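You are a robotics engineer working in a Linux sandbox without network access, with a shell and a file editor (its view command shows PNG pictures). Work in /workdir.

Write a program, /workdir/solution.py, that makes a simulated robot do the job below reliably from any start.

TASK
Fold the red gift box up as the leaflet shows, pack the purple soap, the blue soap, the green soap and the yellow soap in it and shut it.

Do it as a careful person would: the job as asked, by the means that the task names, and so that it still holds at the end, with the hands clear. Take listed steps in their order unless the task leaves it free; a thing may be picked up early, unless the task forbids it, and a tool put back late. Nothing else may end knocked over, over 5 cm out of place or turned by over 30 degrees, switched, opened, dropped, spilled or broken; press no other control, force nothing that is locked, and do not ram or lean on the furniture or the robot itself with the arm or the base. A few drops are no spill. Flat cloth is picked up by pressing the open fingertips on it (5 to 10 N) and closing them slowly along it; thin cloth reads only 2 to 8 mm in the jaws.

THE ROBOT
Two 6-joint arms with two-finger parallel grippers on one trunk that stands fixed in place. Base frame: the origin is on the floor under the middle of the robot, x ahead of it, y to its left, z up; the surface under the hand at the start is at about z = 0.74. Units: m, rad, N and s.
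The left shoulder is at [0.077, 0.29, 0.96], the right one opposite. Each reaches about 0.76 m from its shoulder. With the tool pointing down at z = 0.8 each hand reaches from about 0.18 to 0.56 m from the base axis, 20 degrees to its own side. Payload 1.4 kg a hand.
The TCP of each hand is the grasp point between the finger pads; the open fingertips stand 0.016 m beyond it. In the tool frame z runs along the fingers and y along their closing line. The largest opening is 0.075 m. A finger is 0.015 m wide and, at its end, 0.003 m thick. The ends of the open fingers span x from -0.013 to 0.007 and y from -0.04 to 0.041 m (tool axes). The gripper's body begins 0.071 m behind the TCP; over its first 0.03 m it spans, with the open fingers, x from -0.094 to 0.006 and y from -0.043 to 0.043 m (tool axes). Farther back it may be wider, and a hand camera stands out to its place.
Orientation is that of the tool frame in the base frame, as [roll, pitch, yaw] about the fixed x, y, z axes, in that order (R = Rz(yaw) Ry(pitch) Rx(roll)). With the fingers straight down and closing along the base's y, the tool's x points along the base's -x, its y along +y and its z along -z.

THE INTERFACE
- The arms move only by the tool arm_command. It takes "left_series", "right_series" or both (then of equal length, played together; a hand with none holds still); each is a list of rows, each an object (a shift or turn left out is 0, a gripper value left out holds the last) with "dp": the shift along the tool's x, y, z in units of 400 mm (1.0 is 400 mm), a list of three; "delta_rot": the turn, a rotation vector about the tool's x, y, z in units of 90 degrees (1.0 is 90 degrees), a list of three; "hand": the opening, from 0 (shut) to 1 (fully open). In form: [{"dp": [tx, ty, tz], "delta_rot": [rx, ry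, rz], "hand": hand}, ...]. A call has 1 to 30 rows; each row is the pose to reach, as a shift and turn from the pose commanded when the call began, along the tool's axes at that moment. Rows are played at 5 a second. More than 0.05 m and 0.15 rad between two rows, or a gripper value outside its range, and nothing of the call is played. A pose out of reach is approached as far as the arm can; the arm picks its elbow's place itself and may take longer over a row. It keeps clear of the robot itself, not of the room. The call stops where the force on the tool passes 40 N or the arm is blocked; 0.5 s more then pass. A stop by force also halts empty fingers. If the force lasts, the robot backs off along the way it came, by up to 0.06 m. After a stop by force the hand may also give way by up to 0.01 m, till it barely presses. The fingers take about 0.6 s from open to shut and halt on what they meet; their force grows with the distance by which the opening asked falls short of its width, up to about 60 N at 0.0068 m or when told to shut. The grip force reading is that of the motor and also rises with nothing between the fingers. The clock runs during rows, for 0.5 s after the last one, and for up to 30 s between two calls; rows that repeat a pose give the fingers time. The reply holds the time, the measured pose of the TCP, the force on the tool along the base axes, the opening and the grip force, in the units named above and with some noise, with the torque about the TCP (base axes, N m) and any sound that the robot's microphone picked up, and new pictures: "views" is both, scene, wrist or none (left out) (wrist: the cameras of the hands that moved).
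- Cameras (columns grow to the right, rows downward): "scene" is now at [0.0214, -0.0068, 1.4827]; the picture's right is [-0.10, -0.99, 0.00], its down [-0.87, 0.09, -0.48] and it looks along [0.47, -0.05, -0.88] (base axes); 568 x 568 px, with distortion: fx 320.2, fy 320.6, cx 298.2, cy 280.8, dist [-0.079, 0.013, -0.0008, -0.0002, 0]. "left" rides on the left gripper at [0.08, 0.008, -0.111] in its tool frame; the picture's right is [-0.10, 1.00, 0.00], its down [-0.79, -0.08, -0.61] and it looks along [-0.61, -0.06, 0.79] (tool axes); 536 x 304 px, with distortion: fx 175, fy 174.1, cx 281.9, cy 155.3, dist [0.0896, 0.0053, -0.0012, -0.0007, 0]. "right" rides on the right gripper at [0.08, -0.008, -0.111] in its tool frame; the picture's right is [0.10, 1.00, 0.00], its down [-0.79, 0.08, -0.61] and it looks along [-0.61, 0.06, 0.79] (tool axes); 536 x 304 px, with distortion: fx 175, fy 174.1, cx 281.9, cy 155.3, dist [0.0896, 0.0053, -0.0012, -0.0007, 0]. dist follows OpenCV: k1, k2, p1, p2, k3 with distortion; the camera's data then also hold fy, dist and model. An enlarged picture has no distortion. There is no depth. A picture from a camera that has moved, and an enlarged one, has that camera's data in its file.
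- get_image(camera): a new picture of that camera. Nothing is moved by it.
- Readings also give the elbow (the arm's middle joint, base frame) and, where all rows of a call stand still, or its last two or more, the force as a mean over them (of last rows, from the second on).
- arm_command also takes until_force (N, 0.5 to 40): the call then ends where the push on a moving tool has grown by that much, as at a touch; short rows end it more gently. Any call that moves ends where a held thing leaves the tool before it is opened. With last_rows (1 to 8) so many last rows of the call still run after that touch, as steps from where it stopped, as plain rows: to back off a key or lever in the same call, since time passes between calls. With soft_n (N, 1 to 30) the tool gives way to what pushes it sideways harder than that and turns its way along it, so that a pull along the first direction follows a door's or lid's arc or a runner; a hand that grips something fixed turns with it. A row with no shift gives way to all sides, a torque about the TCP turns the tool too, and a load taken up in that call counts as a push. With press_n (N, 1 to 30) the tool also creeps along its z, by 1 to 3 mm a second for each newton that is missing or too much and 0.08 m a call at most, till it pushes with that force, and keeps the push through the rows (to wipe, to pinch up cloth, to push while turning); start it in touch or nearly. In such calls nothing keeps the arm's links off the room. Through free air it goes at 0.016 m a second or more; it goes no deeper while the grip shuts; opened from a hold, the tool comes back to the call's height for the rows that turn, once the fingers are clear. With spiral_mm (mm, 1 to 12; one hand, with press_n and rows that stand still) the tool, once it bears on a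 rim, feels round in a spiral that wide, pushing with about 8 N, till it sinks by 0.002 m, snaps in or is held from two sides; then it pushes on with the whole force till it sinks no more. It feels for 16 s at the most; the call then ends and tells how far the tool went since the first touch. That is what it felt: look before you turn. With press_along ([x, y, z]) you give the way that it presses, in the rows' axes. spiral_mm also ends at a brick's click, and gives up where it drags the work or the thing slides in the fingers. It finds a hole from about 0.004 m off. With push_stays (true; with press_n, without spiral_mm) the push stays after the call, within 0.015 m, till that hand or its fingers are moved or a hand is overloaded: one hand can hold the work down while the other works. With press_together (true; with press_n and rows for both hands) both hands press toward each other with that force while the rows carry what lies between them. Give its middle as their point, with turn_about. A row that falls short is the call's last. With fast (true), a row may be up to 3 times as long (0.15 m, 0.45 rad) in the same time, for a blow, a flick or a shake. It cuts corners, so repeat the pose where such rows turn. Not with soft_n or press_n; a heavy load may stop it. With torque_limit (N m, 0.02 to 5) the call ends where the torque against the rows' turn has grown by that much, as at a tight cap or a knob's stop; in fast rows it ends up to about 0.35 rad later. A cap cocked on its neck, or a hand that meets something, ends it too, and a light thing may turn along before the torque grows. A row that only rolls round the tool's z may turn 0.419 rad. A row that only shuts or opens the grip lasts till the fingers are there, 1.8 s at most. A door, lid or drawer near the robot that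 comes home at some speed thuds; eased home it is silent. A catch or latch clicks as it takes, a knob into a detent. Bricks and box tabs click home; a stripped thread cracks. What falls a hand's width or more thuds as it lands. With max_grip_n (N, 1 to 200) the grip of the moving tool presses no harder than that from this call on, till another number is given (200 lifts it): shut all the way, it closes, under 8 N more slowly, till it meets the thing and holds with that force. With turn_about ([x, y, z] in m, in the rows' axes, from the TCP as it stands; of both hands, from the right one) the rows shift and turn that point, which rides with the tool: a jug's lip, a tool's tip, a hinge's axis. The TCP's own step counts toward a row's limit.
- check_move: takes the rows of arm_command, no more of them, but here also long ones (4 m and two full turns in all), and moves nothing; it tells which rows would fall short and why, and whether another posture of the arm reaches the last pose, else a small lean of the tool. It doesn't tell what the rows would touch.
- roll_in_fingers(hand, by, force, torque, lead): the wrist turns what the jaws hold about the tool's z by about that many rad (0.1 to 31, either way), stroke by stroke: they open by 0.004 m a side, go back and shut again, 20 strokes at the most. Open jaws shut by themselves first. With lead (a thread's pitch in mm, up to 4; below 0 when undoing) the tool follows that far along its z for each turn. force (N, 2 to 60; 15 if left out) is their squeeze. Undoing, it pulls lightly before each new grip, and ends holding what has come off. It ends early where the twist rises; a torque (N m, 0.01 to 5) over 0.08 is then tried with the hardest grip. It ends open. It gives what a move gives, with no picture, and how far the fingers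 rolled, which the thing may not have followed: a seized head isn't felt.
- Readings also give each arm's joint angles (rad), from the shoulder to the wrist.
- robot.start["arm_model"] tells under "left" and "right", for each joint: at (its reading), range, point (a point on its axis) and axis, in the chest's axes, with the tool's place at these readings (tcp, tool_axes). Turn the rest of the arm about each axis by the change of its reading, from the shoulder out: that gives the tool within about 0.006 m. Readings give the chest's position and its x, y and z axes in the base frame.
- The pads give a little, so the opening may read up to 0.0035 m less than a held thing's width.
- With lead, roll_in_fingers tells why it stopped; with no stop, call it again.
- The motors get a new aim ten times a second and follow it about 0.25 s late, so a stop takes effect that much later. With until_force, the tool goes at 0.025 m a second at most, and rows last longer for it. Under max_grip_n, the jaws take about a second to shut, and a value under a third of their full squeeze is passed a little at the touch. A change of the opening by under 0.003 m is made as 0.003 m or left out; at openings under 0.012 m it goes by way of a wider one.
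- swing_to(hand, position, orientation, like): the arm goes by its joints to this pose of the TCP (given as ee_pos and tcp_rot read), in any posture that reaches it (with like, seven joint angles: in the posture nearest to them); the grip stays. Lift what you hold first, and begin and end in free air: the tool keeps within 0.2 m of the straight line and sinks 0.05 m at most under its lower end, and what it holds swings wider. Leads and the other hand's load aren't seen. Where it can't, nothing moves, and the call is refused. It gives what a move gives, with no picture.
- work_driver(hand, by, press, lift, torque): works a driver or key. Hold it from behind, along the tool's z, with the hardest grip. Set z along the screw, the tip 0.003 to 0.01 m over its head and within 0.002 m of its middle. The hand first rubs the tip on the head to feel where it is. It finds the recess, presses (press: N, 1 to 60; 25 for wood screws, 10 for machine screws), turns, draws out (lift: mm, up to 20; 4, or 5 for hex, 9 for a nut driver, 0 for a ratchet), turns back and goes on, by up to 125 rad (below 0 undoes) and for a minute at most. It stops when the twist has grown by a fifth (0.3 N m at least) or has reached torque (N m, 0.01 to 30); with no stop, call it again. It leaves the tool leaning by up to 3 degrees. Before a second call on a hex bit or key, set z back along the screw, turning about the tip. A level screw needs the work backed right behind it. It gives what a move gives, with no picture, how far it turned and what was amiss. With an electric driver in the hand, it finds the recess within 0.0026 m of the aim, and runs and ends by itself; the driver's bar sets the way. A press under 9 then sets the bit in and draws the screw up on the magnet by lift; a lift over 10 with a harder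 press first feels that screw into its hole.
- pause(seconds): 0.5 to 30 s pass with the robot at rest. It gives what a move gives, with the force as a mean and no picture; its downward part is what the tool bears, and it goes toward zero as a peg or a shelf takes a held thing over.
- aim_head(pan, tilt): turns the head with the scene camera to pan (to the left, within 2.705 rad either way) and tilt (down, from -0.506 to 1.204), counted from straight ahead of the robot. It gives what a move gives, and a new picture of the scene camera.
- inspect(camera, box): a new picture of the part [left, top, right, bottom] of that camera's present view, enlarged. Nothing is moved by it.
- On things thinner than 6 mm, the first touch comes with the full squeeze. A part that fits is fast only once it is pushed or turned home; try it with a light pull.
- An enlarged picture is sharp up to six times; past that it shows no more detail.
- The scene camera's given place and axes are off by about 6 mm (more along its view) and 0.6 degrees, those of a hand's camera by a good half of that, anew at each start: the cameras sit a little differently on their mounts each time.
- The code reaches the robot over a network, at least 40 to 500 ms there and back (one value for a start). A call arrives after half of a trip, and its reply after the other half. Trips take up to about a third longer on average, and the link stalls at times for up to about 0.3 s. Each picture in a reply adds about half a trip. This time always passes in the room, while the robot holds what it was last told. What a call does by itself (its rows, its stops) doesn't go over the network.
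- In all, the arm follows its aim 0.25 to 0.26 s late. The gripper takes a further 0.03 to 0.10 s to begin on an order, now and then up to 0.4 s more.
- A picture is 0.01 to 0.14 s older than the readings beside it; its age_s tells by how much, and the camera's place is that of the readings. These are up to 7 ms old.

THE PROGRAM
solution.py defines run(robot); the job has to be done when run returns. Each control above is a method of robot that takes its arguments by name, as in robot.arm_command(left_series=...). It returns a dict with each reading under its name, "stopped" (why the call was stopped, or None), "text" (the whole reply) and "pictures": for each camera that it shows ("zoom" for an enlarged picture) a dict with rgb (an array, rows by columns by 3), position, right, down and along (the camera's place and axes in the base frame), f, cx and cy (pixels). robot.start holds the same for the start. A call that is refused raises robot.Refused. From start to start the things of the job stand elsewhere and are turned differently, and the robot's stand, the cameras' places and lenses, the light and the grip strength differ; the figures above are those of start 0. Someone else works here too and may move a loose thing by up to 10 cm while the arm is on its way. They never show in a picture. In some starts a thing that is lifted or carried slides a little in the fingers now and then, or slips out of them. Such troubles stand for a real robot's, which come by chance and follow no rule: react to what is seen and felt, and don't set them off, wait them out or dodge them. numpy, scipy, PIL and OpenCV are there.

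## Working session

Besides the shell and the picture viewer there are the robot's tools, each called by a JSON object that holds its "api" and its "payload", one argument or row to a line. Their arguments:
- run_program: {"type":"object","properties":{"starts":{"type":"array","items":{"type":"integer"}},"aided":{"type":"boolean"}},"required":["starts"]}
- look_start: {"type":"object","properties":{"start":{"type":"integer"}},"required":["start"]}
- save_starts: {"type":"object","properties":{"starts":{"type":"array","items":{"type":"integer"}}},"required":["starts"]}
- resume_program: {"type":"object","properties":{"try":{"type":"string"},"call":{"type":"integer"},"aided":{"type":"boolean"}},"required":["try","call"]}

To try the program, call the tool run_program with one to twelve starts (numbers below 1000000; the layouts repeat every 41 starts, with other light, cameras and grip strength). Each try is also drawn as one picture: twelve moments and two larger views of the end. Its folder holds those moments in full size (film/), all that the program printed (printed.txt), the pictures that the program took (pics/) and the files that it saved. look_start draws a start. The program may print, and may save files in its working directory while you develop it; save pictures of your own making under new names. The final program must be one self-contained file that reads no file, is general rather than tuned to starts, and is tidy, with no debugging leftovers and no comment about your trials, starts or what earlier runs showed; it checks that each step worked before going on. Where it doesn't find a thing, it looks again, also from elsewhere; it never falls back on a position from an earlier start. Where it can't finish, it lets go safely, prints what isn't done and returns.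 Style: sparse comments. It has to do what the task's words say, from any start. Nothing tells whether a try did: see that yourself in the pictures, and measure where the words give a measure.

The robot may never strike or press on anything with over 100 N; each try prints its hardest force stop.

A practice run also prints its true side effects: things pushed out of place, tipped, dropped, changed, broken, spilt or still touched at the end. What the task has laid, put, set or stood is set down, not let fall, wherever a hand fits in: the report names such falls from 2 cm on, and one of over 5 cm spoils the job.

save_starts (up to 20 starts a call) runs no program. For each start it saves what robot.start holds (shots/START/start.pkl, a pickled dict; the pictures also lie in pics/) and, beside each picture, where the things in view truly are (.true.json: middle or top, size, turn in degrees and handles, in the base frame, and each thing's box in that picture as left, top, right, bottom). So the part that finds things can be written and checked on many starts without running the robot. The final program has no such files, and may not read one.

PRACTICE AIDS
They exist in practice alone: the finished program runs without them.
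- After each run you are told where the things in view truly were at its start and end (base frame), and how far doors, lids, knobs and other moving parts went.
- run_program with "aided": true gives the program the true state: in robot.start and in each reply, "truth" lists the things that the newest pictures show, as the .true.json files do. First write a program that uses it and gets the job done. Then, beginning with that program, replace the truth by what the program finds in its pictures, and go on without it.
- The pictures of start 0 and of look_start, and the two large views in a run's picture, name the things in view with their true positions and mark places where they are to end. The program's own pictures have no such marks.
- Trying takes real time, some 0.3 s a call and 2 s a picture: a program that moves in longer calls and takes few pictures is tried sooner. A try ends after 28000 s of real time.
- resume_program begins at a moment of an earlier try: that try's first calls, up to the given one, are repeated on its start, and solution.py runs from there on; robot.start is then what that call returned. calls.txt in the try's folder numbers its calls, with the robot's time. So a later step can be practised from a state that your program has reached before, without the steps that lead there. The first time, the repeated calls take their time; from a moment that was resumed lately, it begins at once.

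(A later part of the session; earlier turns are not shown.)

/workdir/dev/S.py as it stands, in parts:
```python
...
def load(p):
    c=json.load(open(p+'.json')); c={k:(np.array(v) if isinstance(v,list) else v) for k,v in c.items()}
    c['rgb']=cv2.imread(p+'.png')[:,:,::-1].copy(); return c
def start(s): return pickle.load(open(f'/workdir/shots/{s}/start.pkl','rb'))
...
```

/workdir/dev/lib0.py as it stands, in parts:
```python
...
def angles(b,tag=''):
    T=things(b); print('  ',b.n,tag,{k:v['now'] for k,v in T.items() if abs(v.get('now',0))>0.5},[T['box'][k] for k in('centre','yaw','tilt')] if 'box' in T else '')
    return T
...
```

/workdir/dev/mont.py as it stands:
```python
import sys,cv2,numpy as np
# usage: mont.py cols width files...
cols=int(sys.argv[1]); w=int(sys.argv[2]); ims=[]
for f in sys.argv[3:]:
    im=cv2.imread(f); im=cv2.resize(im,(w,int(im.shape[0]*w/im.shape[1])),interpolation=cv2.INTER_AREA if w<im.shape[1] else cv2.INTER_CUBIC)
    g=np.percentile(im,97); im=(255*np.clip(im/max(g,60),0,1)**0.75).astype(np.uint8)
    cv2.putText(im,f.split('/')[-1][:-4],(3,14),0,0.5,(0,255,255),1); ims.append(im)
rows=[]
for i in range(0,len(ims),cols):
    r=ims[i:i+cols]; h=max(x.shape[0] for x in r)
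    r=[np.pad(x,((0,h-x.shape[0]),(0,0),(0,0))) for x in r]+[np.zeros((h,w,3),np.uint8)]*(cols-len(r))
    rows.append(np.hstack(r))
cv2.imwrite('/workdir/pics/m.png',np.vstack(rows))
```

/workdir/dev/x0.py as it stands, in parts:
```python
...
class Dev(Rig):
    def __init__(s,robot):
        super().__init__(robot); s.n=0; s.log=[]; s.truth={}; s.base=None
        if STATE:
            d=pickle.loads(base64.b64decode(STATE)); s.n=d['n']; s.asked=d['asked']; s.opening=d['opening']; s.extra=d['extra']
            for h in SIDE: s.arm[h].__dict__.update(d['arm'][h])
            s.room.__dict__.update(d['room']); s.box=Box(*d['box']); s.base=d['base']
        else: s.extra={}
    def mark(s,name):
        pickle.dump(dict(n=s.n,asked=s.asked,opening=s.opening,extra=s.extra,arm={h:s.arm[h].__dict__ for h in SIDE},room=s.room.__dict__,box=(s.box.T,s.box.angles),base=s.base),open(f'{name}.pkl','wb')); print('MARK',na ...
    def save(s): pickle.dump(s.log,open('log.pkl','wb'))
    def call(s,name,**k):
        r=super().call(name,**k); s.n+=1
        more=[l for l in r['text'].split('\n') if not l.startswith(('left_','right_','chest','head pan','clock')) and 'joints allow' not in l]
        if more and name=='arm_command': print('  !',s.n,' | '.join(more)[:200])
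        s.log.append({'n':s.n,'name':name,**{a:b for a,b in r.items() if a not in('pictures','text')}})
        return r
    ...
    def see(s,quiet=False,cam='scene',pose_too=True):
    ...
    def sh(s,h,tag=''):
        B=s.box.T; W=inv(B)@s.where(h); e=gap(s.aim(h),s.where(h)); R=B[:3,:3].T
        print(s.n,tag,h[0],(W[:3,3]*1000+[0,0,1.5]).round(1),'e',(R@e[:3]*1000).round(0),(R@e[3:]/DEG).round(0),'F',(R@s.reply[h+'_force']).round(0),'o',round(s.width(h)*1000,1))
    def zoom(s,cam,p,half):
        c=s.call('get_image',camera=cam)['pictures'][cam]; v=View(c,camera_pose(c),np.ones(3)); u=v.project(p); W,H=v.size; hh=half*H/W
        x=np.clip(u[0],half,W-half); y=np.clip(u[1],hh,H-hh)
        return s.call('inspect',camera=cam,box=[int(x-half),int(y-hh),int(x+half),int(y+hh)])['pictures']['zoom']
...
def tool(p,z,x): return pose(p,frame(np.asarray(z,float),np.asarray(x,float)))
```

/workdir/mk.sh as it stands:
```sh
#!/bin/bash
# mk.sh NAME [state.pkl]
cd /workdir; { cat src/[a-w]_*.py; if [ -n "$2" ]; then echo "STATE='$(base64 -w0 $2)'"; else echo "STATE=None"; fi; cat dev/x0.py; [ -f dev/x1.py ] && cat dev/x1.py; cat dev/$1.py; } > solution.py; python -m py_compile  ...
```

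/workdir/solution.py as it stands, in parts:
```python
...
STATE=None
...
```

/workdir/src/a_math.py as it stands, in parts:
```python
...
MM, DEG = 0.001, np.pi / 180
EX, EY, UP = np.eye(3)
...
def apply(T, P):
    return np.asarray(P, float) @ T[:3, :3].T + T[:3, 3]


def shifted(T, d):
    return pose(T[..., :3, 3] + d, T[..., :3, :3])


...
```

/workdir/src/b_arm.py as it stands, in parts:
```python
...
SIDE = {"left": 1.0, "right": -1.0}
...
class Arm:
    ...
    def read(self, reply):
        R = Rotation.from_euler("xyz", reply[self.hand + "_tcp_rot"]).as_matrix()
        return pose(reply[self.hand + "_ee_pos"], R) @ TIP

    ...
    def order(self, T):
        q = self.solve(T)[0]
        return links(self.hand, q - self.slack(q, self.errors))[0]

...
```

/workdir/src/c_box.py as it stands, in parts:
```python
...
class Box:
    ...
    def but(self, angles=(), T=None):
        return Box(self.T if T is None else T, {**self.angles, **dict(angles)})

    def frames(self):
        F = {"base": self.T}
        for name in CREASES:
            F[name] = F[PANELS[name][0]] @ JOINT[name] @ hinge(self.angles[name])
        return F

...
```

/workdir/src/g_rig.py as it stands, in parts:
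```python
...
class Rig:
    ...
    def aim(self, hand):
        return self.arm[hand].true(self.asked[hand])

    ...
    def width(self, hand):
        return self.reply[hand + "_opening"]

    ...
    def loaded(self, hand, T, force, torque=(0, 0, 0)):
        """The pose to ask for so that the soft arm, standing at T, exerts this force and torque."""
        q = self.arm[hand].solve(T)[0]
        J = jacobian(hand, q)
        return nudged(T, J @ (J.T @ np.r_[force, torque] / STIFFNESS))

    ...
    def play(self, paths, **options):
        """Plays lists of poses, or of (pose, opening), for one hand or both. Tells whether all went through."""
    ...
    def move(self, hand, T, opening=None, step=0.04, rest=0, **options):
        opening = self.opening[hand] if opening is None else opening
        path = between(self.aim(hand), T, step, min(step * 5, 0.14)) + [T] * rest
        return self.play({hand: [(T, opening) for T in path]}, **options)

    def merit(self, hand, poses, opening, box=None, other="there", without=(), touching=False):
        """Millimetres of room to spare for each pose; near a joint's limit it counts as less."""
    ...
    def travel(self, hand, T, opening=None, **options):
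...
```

```bash
cd /workdir; sed -i 's/^STIFFNESS = .*/STIFFNESS = np.array([280, 320, 260, 13.5, 13, 10.0])/' src/g_rig.py
cat > dev/p2.py <<'E'
def straddle(B,name,inset,lean,w,k,along=0,up=0):
    F=B.but({name:0}).frames()[name]; o,u=F[:3,0],F[:3,2]; f=lean*DEG
    z=-(u*np.cos(f)+o*np.sin(f)); c=o*np.cos(f)-u*np.sin(f)
    p=apply(F,[-inset*MM,along*MM,(1.5+up+3*max(0,-np.sin(f)))*MM])
    return tool(p+c*w*MM/2,z,k*F[:3,1]),p
def push(b,h,T,p,F,M=(0,0,0)):
    return b.loaded(h,T,F,np.cross(p-T[:3,3],F)+M)
def run(robot):
    import time; t0=time.time()
    b=Dev(robot); B=b.box; name='side+'
    opts=[(min(b.merit(h,np.array([straddle(B,name,12,l,66,k,0,2)[0] for l in(4,-15,-35)]),0.066,touching=True)),h,k) for h in SIDE for k in(1,-1)]
    print(opts); _,h,k=max(opts); ax=B.frames()[name][:3,1]
    T,p=straddle(B,name,12,3,68,k); b.travel(h,shifted(T,0.03*UP),0.068); b.move(h,shifted(T,0.006*UP),rest=1); b.sh(h)
    mid=p+0.25*2*(T[:3,3]-p)
    b.move(h,push(b,h,T,mid,-10*UP),step=0.005,rest=1); b.sh(h); b.move(h,push(b,h,T,mid,-24*UP),step=0.005,rest=1); b.sh(h)
    T,p=straddle(B,name,12,3,60,k); b.move(h,push(b,h,T,mid,-24*UP),0.054,rest=6,max_grip_n=14); b.sh(h,'shut'); print(b.reply[h+'_grip_force']); b.see(pose_too=False)
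    b.zoom(h,b.arm[h].read(b.reply)[:3,3],100)
    for l in(0,-5,-10,-17,-25,-35):
        T,p=straddle(B,name,12,l,b.width(h)*1000,k); b.move(h,push(b,h,T,p,-24*UP,-ax*min(0.4,0.02*(3-l))),b.width(h)-0.004,step=0.01,rest=1); b.sh(h,l); b.see(pose_too=False)
    b.zoom(h,b.arm[h].read(b.reply)[:3,3],100)
    b.move(h,T,0.07,rest=2,max_grip_n=200); b.move(h,shifted(T,0.04*UP)); b.see(); b.save(); print(time.time()-t0)
E
./mk.sh p2 runs/020_start34/cal.pkl
```

```text
(no output)
```

{"api": "resume_program", "payload": {
  "try": "020_start34",
  "call": 34,
  "aided": true
}}

```text
start 34: the program crashed; ended at 63 s after 0 calls; force stops 0; side effects: none; picture: runs/021_start34/film.png
truly, at the start (base frame, m): red gift box middle [0.42, -0.153, 0.741], turned 137.0 degrees; soap middle [0.598, 0.009, 0.75], turned 35.0 degrees; red gift box inside top [0.419, -0.155, 0.743], turned 137.0 degrees; soap middle [0.588, 0.118, 0.75], turned 23.0 degrees; soap middle [0.694, -0.038, 0.75], turned -5.0 degrees; soap middle [0.75, 0.084, 0.75], turned -105.0 degrees; red gift box back wall middle [0.344, -0.234, 0.741], turned to -0.0 degrees (shut 90.0, open 0.0); red gift box right back ear middle [0.26, -0.155, 0.741], turned to 0.0 degrees (shut 90.0, open 0.0); red gift box right side middle [0.335, -0.074, 0.741], turned to 0.0 degrees (shut 90.0, open 0.0); red gift box left back ear middle [0.429, -0.313, 0.741], turned to 0.0 degrees (shut 90.0, open 0.0); red gift box lid middle [0.272, -0.311, 0.741], turned to 0.0 degrees (shut 90.0, open 0.0); red gift box left side middle [0.504, -0.232, 0.741], turned to 0.0 degrees (shut 90.0, open 0.0); red gift box right lid wing middle [0.193, -0.242, 0.741], turned to 0.0 degrees (shut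 90.0, open 0.0); red gift box front wall middle [0.495, -0.072, 0.741], turned to -0.0 degrees (shut 90.0, open 0.0); red gift box right front ear middle [0.412, 0.008, 0.741], turned to -0.0 degrees (shut 90.0, open 0.0); red gift box wall top middle [0.514, -0.052, 0.741], turned to -0.0 degrees (shut 90.0, open 0.0)
truly, at the end (base frame, m): red gift box middle [0.42, -0.153, 0.741], turned 137.0 degrees; soap middle [0.598, 0.009, 0.75], turned 35.0 degrees; red gift box inside top [0.419, -0.155, 0.743], turned 137.0 degrees; soap middle [0.588, 0.118, 0.75], turned 23.0 degrees; soap middle [0.694, -0.038, 0.75], turned -5.0 degrees; soap middle [0.75, 0.084, 0.75], turned -105.0 degrees; red gift box lid flap middle [0.203, -0.385, 0.741], turned to 0.0 degrees (shut 90.0, open 0.0); red gift box left lid wing middle [0.347, -0.386, 0.741], turned to 0.0 degrees (shut 90.0, open 0.0); red gift box lid middle [0.272, -0.311, 0.741], turned to 0.0 degrees (shut 90.0, open 0.0); gift box leaflet middle [0.53, -0.441, 0.875], turned -136.0 degrees; red gift box right lid wing middle [0.193, -0.242, 0.741], turned to 0.0 degrees (shut 90.0, open 0.0); red gift box left back ear middle [0.429, -0.313, 0.741], turned to 0.0 degrees (shut 90.0, open 0.0); red gift box back wall middle [0.344, -0.234, 0.741], turned to -0.0 degrees (shut 90.0, open 0.0); red gift box right back ear middle [0.26, -0.155, 0.741], turned to 0.0 degrees (shut 90.0, open 0.0); red gift box left side middle [0.504, -0.232, 0.741], turned to 0.0 degrees (shut 90.0, open 0.0)
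truly, parts that move: red gift box back wall turns from 90 (shut) to 0 (open) degrees: -0 at the start, -0 to -0 on the way, -0 at the end; red gift box right back ear turns from 90 (shut) to 0 (open) degrees: 0 at the start, 0 to 0 on the way, 0 at the end; red gift box right side turns from 90 (shut) to 0 (open) degrees: 0 at the start, 0 to 0 on the way, 0 at the end; red gift box left back ear turns from 90 (shut) to 0 (open) degrees: 0 at the start, 0 to 0 on the way, 0 at the end; red gift box lid turns from 90 (shut) to 0 (open) degrees: 0 at the start, 0 to 0 on the way, 0 at the end; red gift box left side turns from 90 (shut) to 0 (open) degrees: 0 at the start, 0 to 0 on the way, 0 at the end; red gift box right lid wing turns from 90 (shut) to 0 (open) degrees: 0 at the start, 0 to 0 on the way, 0 at the end; red gift box front wall turns from 90 (shut) to 0 (open) degrees: -0 at the start, -0 to -0 on the way, -0 at the end
Traceback (most recent call last):
  File "solution.py", line 824, in run
    b=Dev(robot); B=b.box; name='side+'
  File "solution.py", line 751, in __init__
    super().__init__(robot); s.n=0; s.log=[]; s.truth={}; s.base=None
    ~~~~~~~~~~~~~~~~^^^^^^^
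  File "solution.py", line 636, in __init__
    self.arm = {hand: Arm(hand, robot.start) for hand in SIDE}
                      ~~~^^^^^^^^^^^^^^^^^^^
  File "solution.py", line 165, in __init__
    self.mount = inv(self.read(start)) @ camera_pose(start["pictures"][hand])
                                                     ~~~~~~~~~~~~~~~~~^^^^^^
KeyError: 'left'
```

```bash
cd /workdir; python - <<'E'
s=open('dev/x0.py').read()
s=s.replace("""        super().__init__(robot); s.n=0;""","""        if STATE:
            for h in SIDE: robot.start.setdefault('pictures',{}).setdefault(h,dict(position=[0,0,0],right=[1,0,0],down=[0,1,0],along=[0,0,1]))
        super().__init__(robot); s.n=0;""")
open('dev/x0.py','w').write(s)
E
./mk.sh p2 runs/020_start34/cal.pkl
```

```text
(no output)
```

{"api": "resume_program", "payload": {
  "try": "020_start34",
  "call": 34,
  "aided": true
}}

```text
start 34: the program ran to its end; ended at 89 s after 25 calls; force stops 0; side effects: none; picture: runs/022_start34/film.png
truly, at the start (base frame, m): red gift box middle [0.42, -0.153, 0.741], turned 137.0 degrees; soap middle [0.598, 0.009, 0.75], turned 35.0 degrees; red gift box inside top [0.419, -0.155, 0.743], turned 137.0 degrees; soap middle [0.588, 0.118, 0.75], turned 23.0 degrees; soap middle [0.694, -0.038, 0.75], turned -5.0 degrees; soap middle [0.75, 0.084, 0.75], turned -105.0 degrees; red gift box back wall middle [0.344, -0.234, 0.741], turned to -0.0 degrees (shut 90.0, open 0.0); red gift box right back ear middle [0.26, -0.155, 0.741], turned to 0.0 degrees (shut 90.0, open 0.0); red gift box right side middle [0.335, -0.074, 0.741], turned to 0.0 degrees (shut 90.0, open 0.0); red gift box left back ear middle [0.429, -0.313, 0.741], turned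 to 0.0 degrees (shut 90.0, open 0.0); red gift box lid middle [0.272, -0.311, 0.741], turned to 0.0 degrees (shut 90.0, open 0.0); red gift box left side middle [0.504, -0.232, 0.741], turned to 0.0 degrees (shut 90.0, open 0.0); red gift box right lid wing middle [0.193, -0.242, 0.741], turned to 0.0 degrees (shut 90.0, open 0.0); red gift box front wall middle [0.495, -0.072, 0.741], turned to -0.0 degrees (shut 90.0, open 0.0); red gift box right front ear middle [0.412, 0.008, 0.741], turned to -0.0 degrees (shut 90.0, open 0.0); red gift box wall top middle [0.514, -0.052, 0.741], turned to -0.0 degrees (shut 90.0, open 0.0)
truly, at the end (base frame, m): red gift box middle [0.419, -0.155, 0.741], turned 137.0 degrees; soap middle [0.598, 0.009, 0.75], turned 35.0 degrees; red gift box inside top [0.418, -0.156, 0.743], turned 137.0 degrees; soap middle [0.588, 0.118, 0.75], turned 23.0 degrees; soap middle [0.694, -0.038, 0.75], turned -5.0 degrees; soap middle [0.75, 0.084, 0.75], turned -105.0 degrees; red gift box right side middle [0.335, -0.076, 0.745], turned to 9.2 degrees (shut 90.0, open 0.0); red gift box right back ear middle [0.26, -0.156, 0.745], turned to 0.1 degrees (shut 90.0, open 0.0); red gift box right front ear middle [0.412, 0.006, 0.745], turned to 0.0 degrees (shut 90.0, open 0.0); red gift box back wall middle [0.343, -0.235, 0.741], turned to -0.0 degrees (shut 90.0, open 0.0); red gift box front wall middle [0.495, -0.074, 0.742], turned to 0.0 degrees (shut 90.0, open 0.0); red gift box wall top middle [0.514, -0.054, 0.742], turned to -0.0 degrees (shut 90.0, open 0.0); red gift box inner wall middle [0.532, -0.034, 0.742], turned to -0.0 degrees (shut 90.0, open 0.0); red gift box left side middle [0.503, -0.234, 0.741], turned to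 -0.0 degrees (shut 90.0, open 0.0); red gift box right lid wing middle [0.192, -0.242, 0.742], turned to 0.0 degrees (shut 90.0, open 0.0); red gift box lid middle [0.271, -0.312, 0.741], turned to 0.0 degrees (shut 90.0, open 0.0)
truly, parts that move: red gift box back wall turns from 90 (shut) to 0 (open) degrees: -0 at the start, -0 to 0.1 on the way, -0 at the end; red gift box right back ear turns from 90 (shut) to 0 (open) degrees: 0 at the start, 0 to 0.1 on the way, 0.1 at the end; red gift box right side turns from 90 (shut) to 0 (open) degrees: 0 at the start, 0 to 24.5 on the way, 9.2 at the end; red gift box left back ear turns from 90 (shut) to 0 (open) degrees: 0 at the start, 0 to 0 on the way, 0 at the end; red gift box lid turns from 90 (shut) to 0 (open) degrees: 0 at the start, -0.1 to 0 on the way, 0 at the end; red gift box left side turns from 90 (shut) to 0 (open) degrees: 0 at the start, 0 to 0 on the way, -0 at the end; red gift box right lid wing turns from 90 (shut) to 0 (open) degrees: 0 at the start, 0 to 0 on the way, 0 at the end; red gift box front wall turns from 90 (shut) to 0 (open) degrees: -0 at the start, -0 to -0 on the way, 0 at the end
[(np.float64(-44.388583518653775), 'left', 1), (np.float64(-52.59590777814928), 'left', -1), (np.float64(19.003004622581706), 'right', 1), (np.float64(-79.54924968116839), 'right', -1)]
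36  r [113.9  -1.6   8.2] e [ 0. -2.  1.] [ 0. -0.  0.] F [0. 0. 1.] o 68.0
37  r [115.6  -2.9   0.5] e [-2. -0.  5.] [0. 1. 0.] F [ 0.  1. 10.] o 68.0
38  r [116.4  -2.4  -0.8] e [-7.  4. 12.] [1. 2. 0.] F [-0. -1. 25.] o 68.0
39 shut r [112.5  -1.9  -0.9] e [-6.  5. 12.] [1. 2. 0.] F [ 1. -0. 25.] o 58.5
10.6
    40 {} [[0.418, -0.152, 0.741], 137.0, 0]
43 0 r [112.2  -2.1   0.5] e [-8.  4. 11.] [ 1.  3. -0.] F [ 1. -3. 24.] o 58.5
    44 {'side+': 3.3} [[0.418, -0.152, 0.741], 137.0, 0]
45 -5 r [111.9  -1.8   3.3] e [-4.  5. 11.] [ 1.  2. -1.] F [ 2. -1. 23.] o 58.1
    46 {'side+': 9.7} [[0.418, -0.152, 0.741], 137.0, 0]
47 -10 r [111.5  -2.4   5.9] e [ 0.  6. 11.] [ 2.  1. -1.] F [-0. -2. 23.] o 57.8
    48 {'side+': 16.0} [[0.418, -0.152, 0.741], 137.0, 0]
49 -17 r [110.   -2.4   9. ] e [ 6.  7. 13.] [ 2. -1. -2.] F [ 1. -3. 22.] o 55.9
    50 {'side+': 24.5} [[0.418, -0.152, 0.741], 137.0, 0]
51 -25 r [107.3  -2.1  11.9] e [15. 10. 17.] [ 3. -4. -2.] F [ 1.  0. 22.] o 52.1
    52 {'side+': 9.2} [[0.418, -0.152, 0.741], 137.0, 0]
53 -35 r [103.1  -2.1  14.1] e [25. 12. 26.] [ 5. -7. -4.] F [ 1.  1. 22.] o 47.9
    54 {'side+': 9.2} [[0.418, -0.152, 0.741], 137.0, 0]
    59 {'side+': 9.2} [[0.419, -0.155, 0.741], 137.0, 0]
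33.788902044296265
```

```bash
cd /workdir
ls runs/022_start34/pics; python dev/mont.py 2 800 runs/022_start34/pics/*zoom*.png runs/022_start34/pics/*right.png
```

```text
053_scene.json
053_scene.png
054_right.json
054_right.png
055_zoom.json
055_zoom.png
057_scene.json
057_scene.png
059_scene.json
059_scene.png
061_scene.json
061_scene.png
063_scene.json
063_scene.png
065_scene.json
065_scene.png
067_scene.json
067_scene.png
068_right.json
068_right.png
069_zoom.json
069_zoom.png
072_scene.json
072_scene.png
```

View /workdir/pics/m.png

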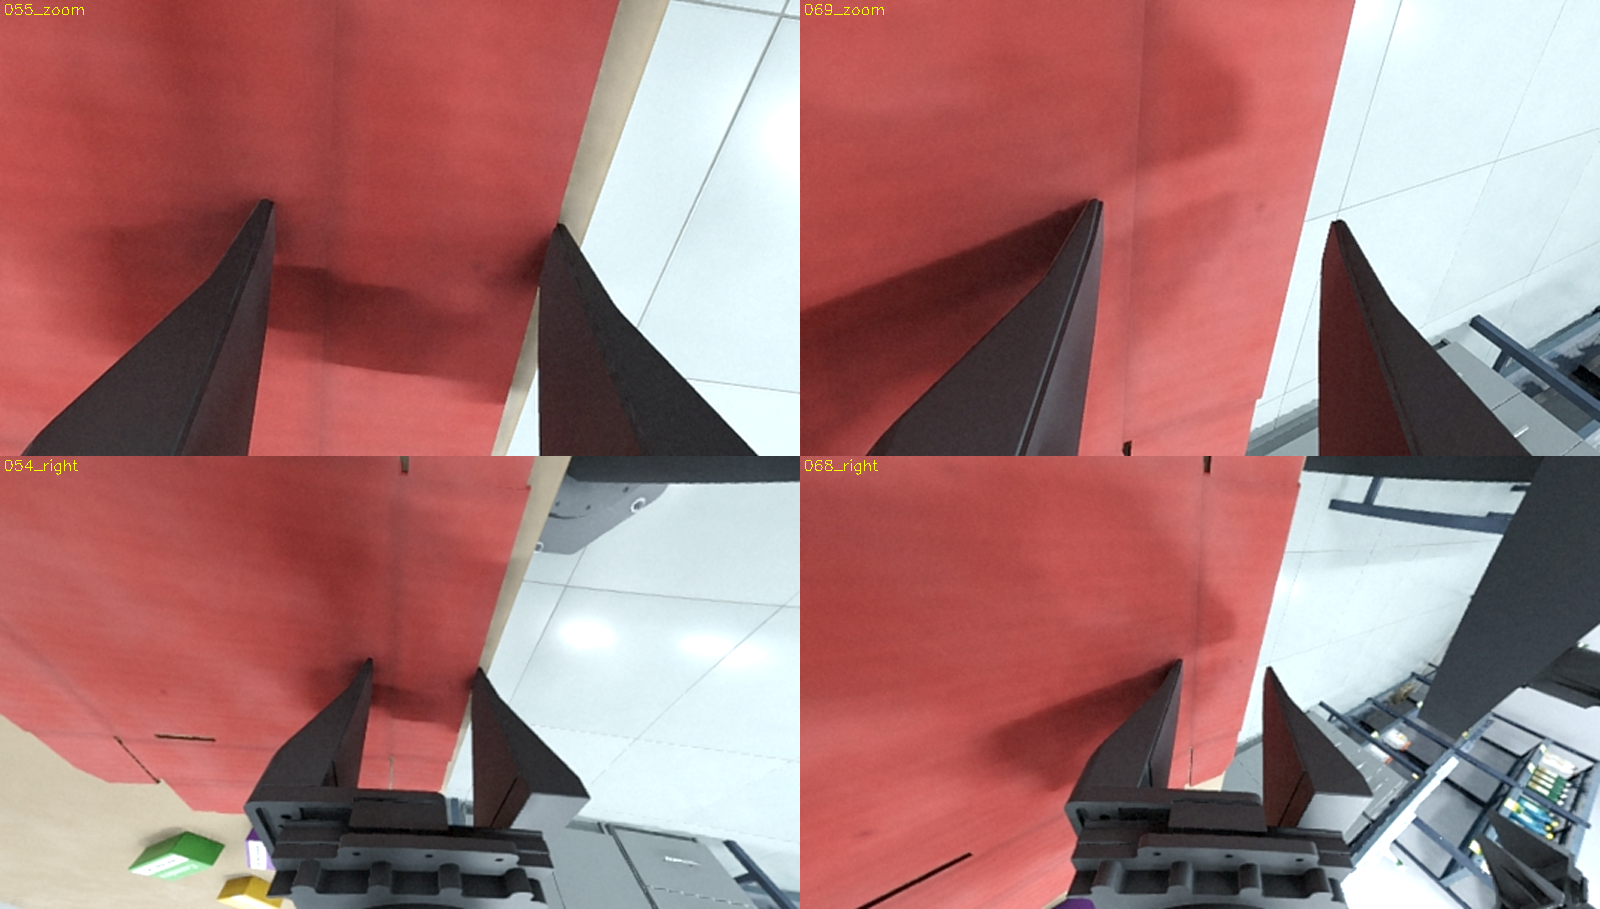

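```bash
cd /workdir; cat > dev/x1.py <<'E'
def straddle(B,name,inset,lean,w,k,along=0,up=0):
    F=B.but({name:0}).frames()[name]; o,u=F[:3,0],F[:3,2]; f=lean*DEG
    z=-(u*np.cos(f)+o*np.sin(f)); c=o*np.cos(f)-u*np.sin(f)
    p=apply(F,[-inset*MM,along*MM,(1.5+up+3*max(0,-np.sin(f)))*MM])
    return tool(p+c*w*MM/2,z,k*F[:3,1]),p
def push(b,h,T,p,F,M=(0,0,0)):
    return b.loaded(h,T,F,np.cross(p-T[:3,3],F)+M)
def tipvec(th,L,inset): th=th*DEG; return np.array([inset+L*np.cos(th)+1.5*np.sin(th),L*np.sin(th)-1.5*np.cos(th)-1.5])
def stroke(b,h,k,name,goal,inset=10,L=48.2,grip=14,P=24,along=0,a0=None,watch=False,fresh=False):
    B=b.box; a0=B.angles[name] if a0 is None else a0; ax=B.frames()[name][:3,1]; v0,v1=tipvec(a0,L,inset),tipvec(goal,L,inset); w=v0[0]
    l0=3 if a0<8 else 0; d=(np.arctan2(v1[1],v1[0])-np.arctan2(max(v0[1],0),v0[0]))/DEG
    T,p=straddle(B,name,inset+4,l0,w+12,k,along); over=shifted(T,(v0[1]*MM+0.015)*UP)
    if fresh: b.travel(h,over,(w+12)*MM)
    else: b.play({h:[(over,(w+12)*MM)]})
    b.move(h,shifted(T,0.004*UP),rest=1); b.sh(h,'over'); mid=p+(0.5*(T[:3,3]-p) if l0 else 0)
    T1,p=straddle(B,name,inset+4,l0,w+4,k,along)
    b.play({h:[push(b,h,T,mid,-f*UP) for f in(8,16,P)]+[(push(b,h,T1,mid,-P*UP),max(0,w-25)*MM)]*5},max_grip_n=grip); b.sh(h,'shut'); print('   expected',round(w+4,1),'turn',round(d,1))
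    if watch: b.see(pose_too=False)
    w=b.width(h)*1000; n=int(d/6)+1; path=[]
    for l in np.linspace(l0,l0-d,n+1)[1:]:
        T,p=straddle(B,name,inset+4,l,w,k,along); path.append(push(b,h,T,p,-P*UP,-ax*min(0.35,0.02*(l0-l))))
    b.play({h:path}); b.sh(h,'turned')
    if watch: b.see(pose_too=False)
    T2,p=straddle(B,name,inset+4,l0,w+14,k,along,up=2); T1,p=straddle(B,name,inset+4,l,w+14,k,along,up=2)
    b.play({h:[(path[-1],(w+14)*MM),T1,T1,shifted(T1,0.01*UP),shifted(T2,0.02*UP)]},max_grip_n=200); b.see()
E
cat > dev/p3.py <<'E'
def run(robot):
    b=Dev(robot); h='right'
    stroke(b,h,1,'side+',26,watch=True,fresh=True)
    stroke(b,h,1,'side+',60,watch=True)
    stroke(b,h,1,'side+',85,watch=True,grip=20,inset=6)
    b.mark('s3')
    stroke(b,h,1,'side+',106,watch=True,grip=20,inset=6)
    b.mark('s4')
E
./mk.sh p3 runs/020_start34/cal.pkl
```

```text
(no output)
```

{"api": "resume_program", "payload": {
  "try": "020_start34",
  "call": 34,
  "aided": true
}}

```text
start 34: the program ran to its end; ended at 111 s after 32 calls; force stops 3, the hardest at 48 N; side effects: gift box is still touched; picture: runs/023_start34/film.png
truly, at the start (base frame, m): red gift box middle [0.42, -0.153, 0.741], turned 137.0 degrees; soap middle [0.598, 0.009, 0.75], turned 35.0 degrees; red gift box inside top [0.419, -0.155, 0.743], turned 137.0 degrees; soap middle [0.588, 0.118, 0.75], turned 23.0 degrees; soap middle [0.694, -0.038, 0.75], turned -5.0 degrees; soap middle [0.75, 0.084, 0.75], turned -105.0 degrees; red gift box back wall middle [0.344, -0.234, 0.741], turned to -0.0 degrees (shut 90.0, open 0.0); red gift box right back ear middle [0.26, -0.155, 0.741], turned to 0.0 degrees (shut 90.0, open 0.0); red gift box right side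 middle [0.335, -0.074, 0.741], turned to 0.0 degrees (shut 90.0, open 0.0); red gift box left back ear middle [0.429, -0.313, 0.741], turned to 0.0 degrees (shut 90.0, open 0.0); red gift box lid middle [0.272, -0.311, 0.741], turned to 0.0 degrees (shut 90.0, open 0.0); red gift box left side middle [0.504, -0.232, 0.741], turned to 0.0 degrees (shut 90.0, open 0.0); red gift box right lid wing middle [0.193, -0.242, 0.741], turned to 0.0 degrees (shut 90.0, open 0.0); red gift box front wall middle [0.495, -0.072, 0.741], turned to -0.0 degrees (shut 90.0, open 0.0); red gift box right front ear middle [0.412, 0.008, 0.741], turned to -0.0 degrees (shut 90.0, open 0.0); red gift box wall top middle [0.514, -0.052, 0.741], turned to -0.0 degrees (shut 90.0, open 0.0)
truly, at the end (base frame, m): red gift box middle [0.429, -0.132, 0.741], turned 134.0 degrees; soap middle [0.603, 0.013, 0.75], turned 41.0 degrees; red gift box inside top [0.428, -0.133, 0.743], turned 134.0 degrees; soap middle [0.588, 0.118, 0.75], turned 23.0 degrees; soap middle [0.694, -0.038, 0.75], turned -5.0 degrees; soap middle [0.75, 0.084, 0.75], turned -105.0 degrees; red gift box right side middle [0.349, -0.049, 0.744], turned to 5.8 degrees (shut 90.0, open 0.0); red gift box right back ear middle [0.27, -0.126, 0.744], turned to 0.8 degrees (shut 90.0, open 0.0); red gift box right front ear middle [0.429, 0.029, 0.744], turned to 0.3 degrees (shut 90.0, open 0.0); red gift box back wall middle [0.35, -0.209, 0.741], turned to 0.2 degrees (shut 90.0, open 0.0); red gift box front wall middle [0.509, -0.055, 0.742], turned to 0.9 degrees (shut 90.0, open 0.0); red gift box wall top middle [0.528, -0.036, 0.742], turned to -0.0 degrees (shut 90.0, open 0.0); red gift box inner wall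 middle [0.547, -0.017, 0.743], turned to 0.0 degrees (shut 90.0, open 0.0); red gift box left side middle [0.51, -0.215, 0.742], turned to 0.3 degrees (shut 90.0, open 0.0); red gift box right lid wing middle [0.198, -0.209, 0.742], turned to 0.2 degrees (shut 90.0, open 0.0); red gift box left back ear middle [0.431, -0.292, 0.742], turned to 0.5 degrees (shut 90.0, open 0.0)
truly, parts that move: red gift box back wall turns from 90 (shut) to 0 (open) degrees: -0 at the start, -0 to 0.2 on the way, 0.2 at the end; red gift box right back ear turns from 90 (shut) to 0 (open) degrees: 0 at the start, 0 to 1 on the way, 0.8 at the end; red gift box right side turns from 90 (shut) to 0 (open) degrees: 0 at the start, 0 to 5.8 on the way, 5.8 at the end; red gift box left back ear turns from 90 (shut) to 0 (open) degrees: 0 at the start, 0 to 0.5 on the way, 0.5 at the end; red gift box lid turns from 90 (shut) to 0 (open) degrees: 0 at the start, -0.2 to 0 on the way, -0.2 at the end; red gift box left side turns from 90 (shut) to 0 (open) degrees: 0 at the start, 0 to 0.3 on the way, 0.3 at the end; red gift box right lid wing turns from 90 (shut) to 0 (open) degrees: 0 at the start, 0 to 0.2 on the way, 0.2 at the end; red gift box front wall turns from 90 (shut) to 0 (open) degrees: -0 at the start, -0 to 0.9 on the way, 0.9 at the end
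'side+': 3.4} [[0.417, -0.15, 0.741], 137.0, 0]
    42 {'side+': 3.4} [[0.418, -0.152, 0.741], 137.0, 0]
44 over r [113.4  -0.2   5.8] e [ 1. -0.  1.] [ 0. -0.  0.] F [1. 1. 2.] o 70.3
45 shut r [113.3  -0.6  -1.2] e [-4.  6. 12.] [2. 2. 0.] F [ 7.  0. 24.] o 69.2
   expected 62.2 turn 48.1
    46 {'side+': 3.4} [[0.417, -0.152, 0.741], 137.0, 0]
47 turned r [93.3 -1.2 12.1] e [19. 13. 26.] [ 6. -6. -3.] F [ 0.  1. 18.] o 34.2
    48 {'side+': 3.4} [[0.417, -0.151, 0.741], 137.0, 0]
    50 {'side+': 3.4} [[0.417, -0.151, 0.741], 137.0, 0]
52 over r [114.8  -0.9   6.3] e [ 0. -1.  1.] [ 0. -0. -0.] F [0. 0. 1.] o 66.1
53 shut r [115.5  -0.5  -1.1] e [-3.  6. 12.] [ 2.  2. -0.] F [ 7. -1. 24.] o 63.8
   expected 58.2 turn 75.8
    54 {'side+': 3.4} [[0.415, -0.15, 0.741], 137.0, 0]
  ! 55 right hand out of reach, approached as far as the arm can: row 13 (row 13: joint 4 at its end (1 is at the shoulder); short by 0.002 m and 0.052 rad) | stops so far: 1, the hardest at 43 N | stopped i
55 turned r [96.5 -4.4 17. ] e [0. 0. 0.] [0. 0. 0.] F [7. 9. 6.] o 27.7
    56 {'side+': 5.1} [[0.414, -0.146, 0.741], 137.0, 0]
  ! 57 right hand out of reach, approached as far as the arm can: row 1 (row 1: joint 4 at its end (1 is at the shoulder); short by 0.022 m and 0.087 rad) | stops so far: 2, the hardest at 43 N | stopped in 
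    58 {'side+': 5.8, 'back ear+': 1.0, 'front': 0.8} [[0.421, -0.142, 0.741], 137.0, 0]
MARK s3 58
  ! 59 stops so far: 2, the hardest at 43 N
  ! 60 stops so far: 2, the hardest at 43 N
60 over r [112.6   3.    1.6] e [-2.  3. -4.] [-1.  1.  2.] F [ 0. -1.  1.] o 65.7
  ! 61 stops so far: 2, the hardest at 43 N
61 shut r [111.4   6.   -3.6] e [-7. 12. 10.] [2. 4. 2.] F [ 9. -0. 29.] o 63.1
   expected 58.1 turn 95.4
    62 {'side+': 5.8, 'back ear+': 1.0, 'front': 0.8} [[0.42, -0.143, 0.741], 137.0, 0]
  ! 63 right hand out of reach, approached as far as the arm can: row 13 (row 13: joint 4 at its end (1 is at the shoulder); short by 0.005 m and 0.105 rad) | stops so far: 3, the hardest at 48 N | stopped i
63 turned r [90.7 -5.  18. ] e [0. 0. 0.] [0. 0. 0.] F [-0.  0.  3.] o 31.5
    64 {'side+': 5.8, 'back ear+': 0.9} [[0.424, -0.136, 0.741], 136.0, 0]
  ! 65 right hand out of reach, approached as far as the arm can: row 1 (row 1: joint 4 at its end (1 is at the shoulder); short by 0.013 m and 0.105 rad) | stops so far: 3, the hardest at 48 N
    66 {'side+': 5.8, 'back ear+': 0.8, 'front': 0.9} [[0.429, -0.132, 0.741], 134.0, 0]
MARK s4 66
```

```bash
cd /workdir; head -12 runs/023_start34/printed.txt; sed -n 35,48p runs/023_start34/calls.txt; sed -n 35,42p runs/022_start34/calls.txt; python -c "
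import pickle
for r in pickle.load(open('runs/023_start34/log.pkl','rb'))[:14]: print(r['n'],r['name'],r.get('right_opening'),r.get('right_grip_force'),r.get('clock'))"
```

```text
36 over r [112.4  -2.2   5.6] e [-0. -2.  0.] [-0. -0.  0.] F [0. 1. 1.] o 69.9
37 shut r [111.5  -0.4  -1.6] e [-6.  6. 11.] [2. 2. 0.] F [ 1. -2. 25.] o 60.8
   expected 62.2 turn 18.7
    38 {} [[0.418, -0.152, 0.741], 137.0, 0]
39 turned r [106.5  -3.    7.7] e [ 2.  6. 11.] [ 2. -0. -1.] F [-2. -1. 17.] o 46.4
    40 {'side+': 3.4} [[0.417, -0.15, 0.741], 137.0, 0]
    42 {'side+': 3.4} [[0.418, -0.152, 0.741], 137.0, 0]
44 over r [113.4  -0.2   5.8] e [ 1. -0.  1.] [ 0. -0.  0.] F [1. 1. 2.] o 70.3
45 shut r [113.3  -0.6  -1.2] e [-4.  6. 12.] [2. 2. 0.] F [ 7.  0. 24.] o 69.2
   expected 62.2 turn 48.1
    46 {'side+': 3.4} [[0.417, -0.152, 0.741], 137.0, 0]
47 turned r [93.3 -1.2 12.1] e [19. 13. 26.] [ 6. -6. -3.] F [ 0.  1. 18.] o 34.2
35 66.1 s arm_command
36 67.3 s arm_command
37 69.7 s arm_command
38 69.9 s get_image
39 72.1 s arm_command
40 72.3 s get_image
41 75.9 s arm_command
42 76.2 s get_image
43 77.3 s arm_command
44 78.5 s arm_command
45 81.0 s arm_command
46 81.3 s get_image
47 84.0 s arm_command
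48 84.2 s get_image
35 66.1 s arm_command
36 67.3 s arm_command
37 68.9 s arm_command
38 70.4 s arm_command
39 72.6 s arm_command
40 72.9 s get_image
41 73.3 s get_image
42 73.8 s inspect
35 arm_command 0.0699 0.1 66.1
36 arm_command 0.0699 0.1 67.3
37 arm_command 0.0608 13.2 69.7
38 get_image None None None
39 arm_command 0.0464 0.1 72.1
40 get_image None None None
41 arm_command 0.0745 0.1 75.9
42 get_image None None None
43 arm_command 0.0703 0.3 77.3
44 arm_command 0.0703 0.1 78.5
45 arm_command 0.0692 9.5 81.0
46 get_image None None None
47 arm_command 0.0342 0.1 84.0
48 get_image None None None
```

```bash
cd /workdir; sed -i "s/and 'joints allow' not in l\]/and 'joints allow' not in l and not l.startswith('stops so far')]/" dev/x0.py
cat > dev/p4.py <<'E'
def run(robot):
    b=Dev(robot); B=b.box; h='right'; k=1; name='side+'; ax=B.frames()[name][:3,1]
    T,p=straddle(B,name,110,0,70,k); b.travel(h,shifted(T,0.03*UP),0.07); b.move(h,shifted(T,0.004*UP),rest=1)
    for w in(66,62,58): b.move(h,shifted(T,0.004*UP),w*MM,rest=1); print('free',w,b.width(h),b.reply[h+'_grip_force'])
    b.move(h,shifted(T,0.004*UP),0.07,rest=1)
    for P in(15,30):
        b.move(h,b.loaded(h,T,-P*UP),0.07,step=0.005,rest=1); b.sh(h)
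        for w in(66,62,58,54,50): b.move(h,b.aim(h),w*MM,rest=1); print(P,w,b.width(h),b.reply[h+'_grip_force'],b.reply[h+'_force'])
        b.move(h,shifted(T,0.01*UP)); b.move(h,shifted(T,0.01*UP),0.07)
    T,p=straddle(B,name,16,3,70,k); b.move(h,shifted(T,0.02*UP),0.07); b.move(h,shifted(T,0.004*UP),rest=1)
    b.move(h,b.loaded(h,T,-7*UP),step=0.005,rest=1); b.sh(h)
    T,p=straddle(B,name,16,3,64,k)
    b.move(h,b.loaded(h,T,-7*UP),0.0,rest=8,max_grip_n=8); b.sh(h); print(b.reply[h+'_grip_force'])
    w=b.width(h)*1000; T,p=straddle(B,name,16,3,w,k)
    b.move(h,push(b,h,T,p+0.4*(T[:3,3]-p),-32*UP),0.0,step=0.005,rest=1); b.sh(h); print(b.reply[h+'_grip_force'])
    b.move(h,b.aim(h),0.0,rest=4,max_grip_n=21); b.sh(h); print(b.reply[h+'_grip_force'])
    for l in(-2,-7,-12,-16,-20,-24,-28):
        T,p=straddle(B,name,16,l,w,k); b.play({h:[push(b,h,T,p,-32*UP,-ax*min(0.35,0.025*(3-l)))]}); b.sh(h,l); print(b.reply[h+'_grip_force']); b.see(pose_too=False)
    b.move(h,T,0.075,rest=2,max_grip_n=200); b.move(h,shifted(T,0.04*UP)); b.see(); b.save()
E
./mk.sh p4 runs/020_start34/cal.pkl
```

```text
(no output)
```

{"api": "resume_program", "payload": {
  "try": "020_start34",
  "call": 34,
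  "aided": true
}}

```text
start 34: the program ran to its end; ended at 119 s after 45 calls; force stops 0; side effects: none; picture: runs/024_start34/film.png
truly, at the start (base frame, m): red gift box middle [0.42, -0.153, 0.741], turned 137.0 degrees; soap middle [0.598, 0.009, 0.75], turned 35.0 degrees; red gift box inside top [0.419, -0.155, 0.743], turned 137.0 degrees; soap middle [0.588, 0.118, 0.75], turned 23.0 degrees; soap middle [0.694, -0.038, 0.75], turned -5.0 degrees; soap middle [0.75, 0.084, 0.75], turned -105.0 degrees; red gift box back wall middle [0.344, -0.234, 0.741], turned to -0.0 degrees (shut 90.0, open 0.0); red gift box right back ear middle [0.26, -0.155, 0.741], turned to 0.0 degrees (shut 90.0, open 0.0); red gift box right side middle [0.335, -0.074, 0.741], turned to 0.0 degrees (shut 90.0, open 0.0); red gift box left back ear middle [0.429, -0.313, 0.741], turned to 0.0 degrees (shut 90.0, open 0.0); red gift box lid middle [0.272, -0.311, 0.741], turned to 0.0 degrees (shut 90.0, open 0.0); red gift box left side middle [0.504, -0.232, 0.741], turned to 0.0 degrees (shut 90.0, open 0.0); red gift box right lid wing middle [0.193, -0.242, 0.741], turned to 0.0 degrees (shut 90.0, open 0.0); red gift box front wall middle [0.495, -0.072, 0.741], turned to -0.0 degrees (shut 90.0, open 0.0); red gift box right front ear middle [0.412, 0.008, 0.741], turned to -0.0 degrees (shut 90.0, open 0.0); red gift box wall top middle [0.514, -0.052, 0.741], turned to -0.0 degrees (shut 90.0, open 0.0)
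truly, at the end (base frame, m): red gift box middle [0.422, -0.158, 0.742], turned 136.0 degrees; soap middle [0.598, 0.009, 0.75], turned 35.0 degrees; red gift box inside top [0.421, -0.16, 0.743], turned 136.0 degrees; soap middle [0.588, 0.118, 0.75], turned 23.0 degrees; soap middle [0.694, -0.038, 0.75], turned -5.0 degrees; soap middle [0.75, 0.084, 0.75], turned -105.0 degrees; red gift box right side middle [0.338, -0.079, 0.744], turned to 6.3 degrees (shut 90.0, open 0.0); red gift box right back ear middle [0.262, -0.159, 0.744], turned to 0.1 degrees (shut 90.0, open 0.0); red gift box right front ear middle [0.416, 0.003, 0.744], turned to 0.0 degrees (shut 90.0, open 0.0); red gift box front wall middle [0.498, -0.078, 0.742], turned to 0.2 degrees (shut 90.0, open 0.0); red gift box back wall middle [0.345, -0.239, 0.742], turned to -0.0 degrees (shut 90.0, open 0.0); red gift box wall top middle [0.517, -0.059, 0.742], turned to -0.0 degrees (shut 90.0, open 0.0); red gift box inner wall middle [0.536, -0.039, 0.742], turned to -0.0 degrees (shut 90.0, open 0.0); red gift box left side middle [0.506, -0.238, 0.742], turned to 0.1 degrees (shut 90.0, open 0.0); red gift box right lid wing middle [0.194, -0.244, 0.742], turned to 0.0 degrees (shut 90.0, open 0.0); red gift box lid middle [0.273, -0.315, 0.741], turned to 0.0 degrees (shut 90.0, open 0.0)
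truly, parts that move: red gift box back wall turns from 90 (shut) to 0 (open) degrees: -0 at the start, -0 to 0.2 on the way, -0 at the end; red gift box right back ear turns from 90 (shut) to 0 (open) degrees: 0 at the start, 0 to 0.1 on the way, 0.1 at the end; red gift box right side turns from 90 (shut) to 0 (open) degrees: 0 at the start, 0 to 19.8 on the way, 6.3 at the end; red gift box left back ear turns from 90 (shut) to 0 (open) degrees: 0 at the start, 0 to 0.1 on the way, 0.1 at the end; red gift box lid turns from 90 (shut) to 0 (open) degrees: 0 at the start, -0.1 to 0 on the way, 0 at the end; red gift box left side turns from 90 (shut) to 0 (open) degrees: 0 at the start, 0 to 0.1 on the way, 0.1 at the end; red gift box right lid wing turns from 90 (shut) to 0 (open) degrees: 0 at the start, 0 to 0 on the way, 0 at the end; red gift box front wall turns from 90 (shut) to 0 (open) degrees: -0 at the start, -0 to 0.3 on the way, 0.2 at the end
free 66 0.0661 0.1
free 62 0.0619 0.2
free 58 0.0581 0.0
41  r [16.8 -1.5  0.8] e [-1.  3.  7.] [ 1.  0. -0.] F [ 1. -1. 14.] o 69.9
15 66 0.0669 4.9 [1.5, 0.3, 15.5]
15 62 0.0627 4.1 [-1.3, -0.9, 16.1]
15 58 0.0585 3.9 [2.7, 1.8, 14.4]
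15 54 0.0543 4.2 [3.0, 2.6, 14.0]
15 50 0.0513 5.1 [1.8, 1.4, 13.6]
49  r [17.9 -0.8 -1.4] e [-2.  7. 15.] [ 2.  1. -0.] F [ 0. -1. 28.] o 69.9
30 66 0.0673 7.5 [0.8, 1.0, 28.9]
30 62 0.0642 10.1 [2.5, 1.1, 27.9]
30 58 0.0597 7.4 [0.0, 1.2, 26.6]
30 54 0.0555 9.2 [-0.1, 0.7, 27.9]
30 50 0.0521 8.0 [1.8, 1.2, 27.4]
59  r [110.8  -0.3   1. ] e [-1.  2.  4.] [0. 0. 0.] F [-2. -3. 12.] o 70.3
60  r [109.8  -0.1   0.9] e [1. 2. 4.] [ 0. -0.  0.] F [ 1. -2.  9.] o 61.2
6.1
61  r [111.1   3.3  -3.8] e [-9. 12. 14.] [3. 3. 0.] F [ 2. -0. 32.] o 61.2
6.1
62  r [110.9   3.3  -3.3] e [-9. 12. 14.] [3. 3. 0.] F [ 4.  0. 30.] o 60.8
19.5
63 -2 r [111.3   3.3  -0.8] e [-9. 12. 13.] [ 3.  3. -0.] F [ 2.  0. 30.] o 60.4
18.2
    64 {'side+': 6.4} [[0.418, -0.152, 0.741], 137.0, 0]
65 -7 r [110.5   2.6   3. ] e [-4. 12. 14.] [ 3.  2. -1.] F [ 1. -1. 30.] o 60.0
20.0
    66 {'side+': 12.9} [[0.418, -0.152, 0.741], 137.0, 0]
67 -12 r [109.6   1.5   6.1] e [ 2. 13. 15.] [ 4.  0. -1.] F [ 1. -0. 27.] o 59.7
18.0
    68 {'side+': 19.8} [[0.418, -0.152, 0.741], 137.0, 0]
69 -16 r [108.   -0.2   6.1] e [ 7. 13. 15.] [ 3. -2. -2.] F [-2. -1. 25.] o 39.1
0.0
    70 {'side+': 6.3} [[0.419, -0.153, 0.741], 137.0, 0]
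71 -20 r [95.7 -1.1  2.3] e [ 2. 13. 12.] [ 4. -0. -1.] F [-4. -0. 20.] o 9.1
0.0
    72 {'side+': 6.3} [[0.418, -0.151, 0.741], 137.0, 0]
73 -24 r [92.6 -1.8  0.9] e [ 6. 14. 12.] [ 4. -1. -1.] F [-3.  3. 18.] o 0.0
40.2
    74 {'side+': 6.3} [[0.418, -0.15, 0.741], 137.0, 0]
75 -28 r [91.4 -1.6  0.9] e [11. 16. 15.] [ 5. -3. -2.] F [-0.  4. 13.] o 0.0
40.3
    76 {'side+': 6.3} [[0.418, -0.15, 0.741], 137.0, 0]
    79 {'side+': 6.3} [[0.422, -0.158, 0.742], 136.0, 0]
```

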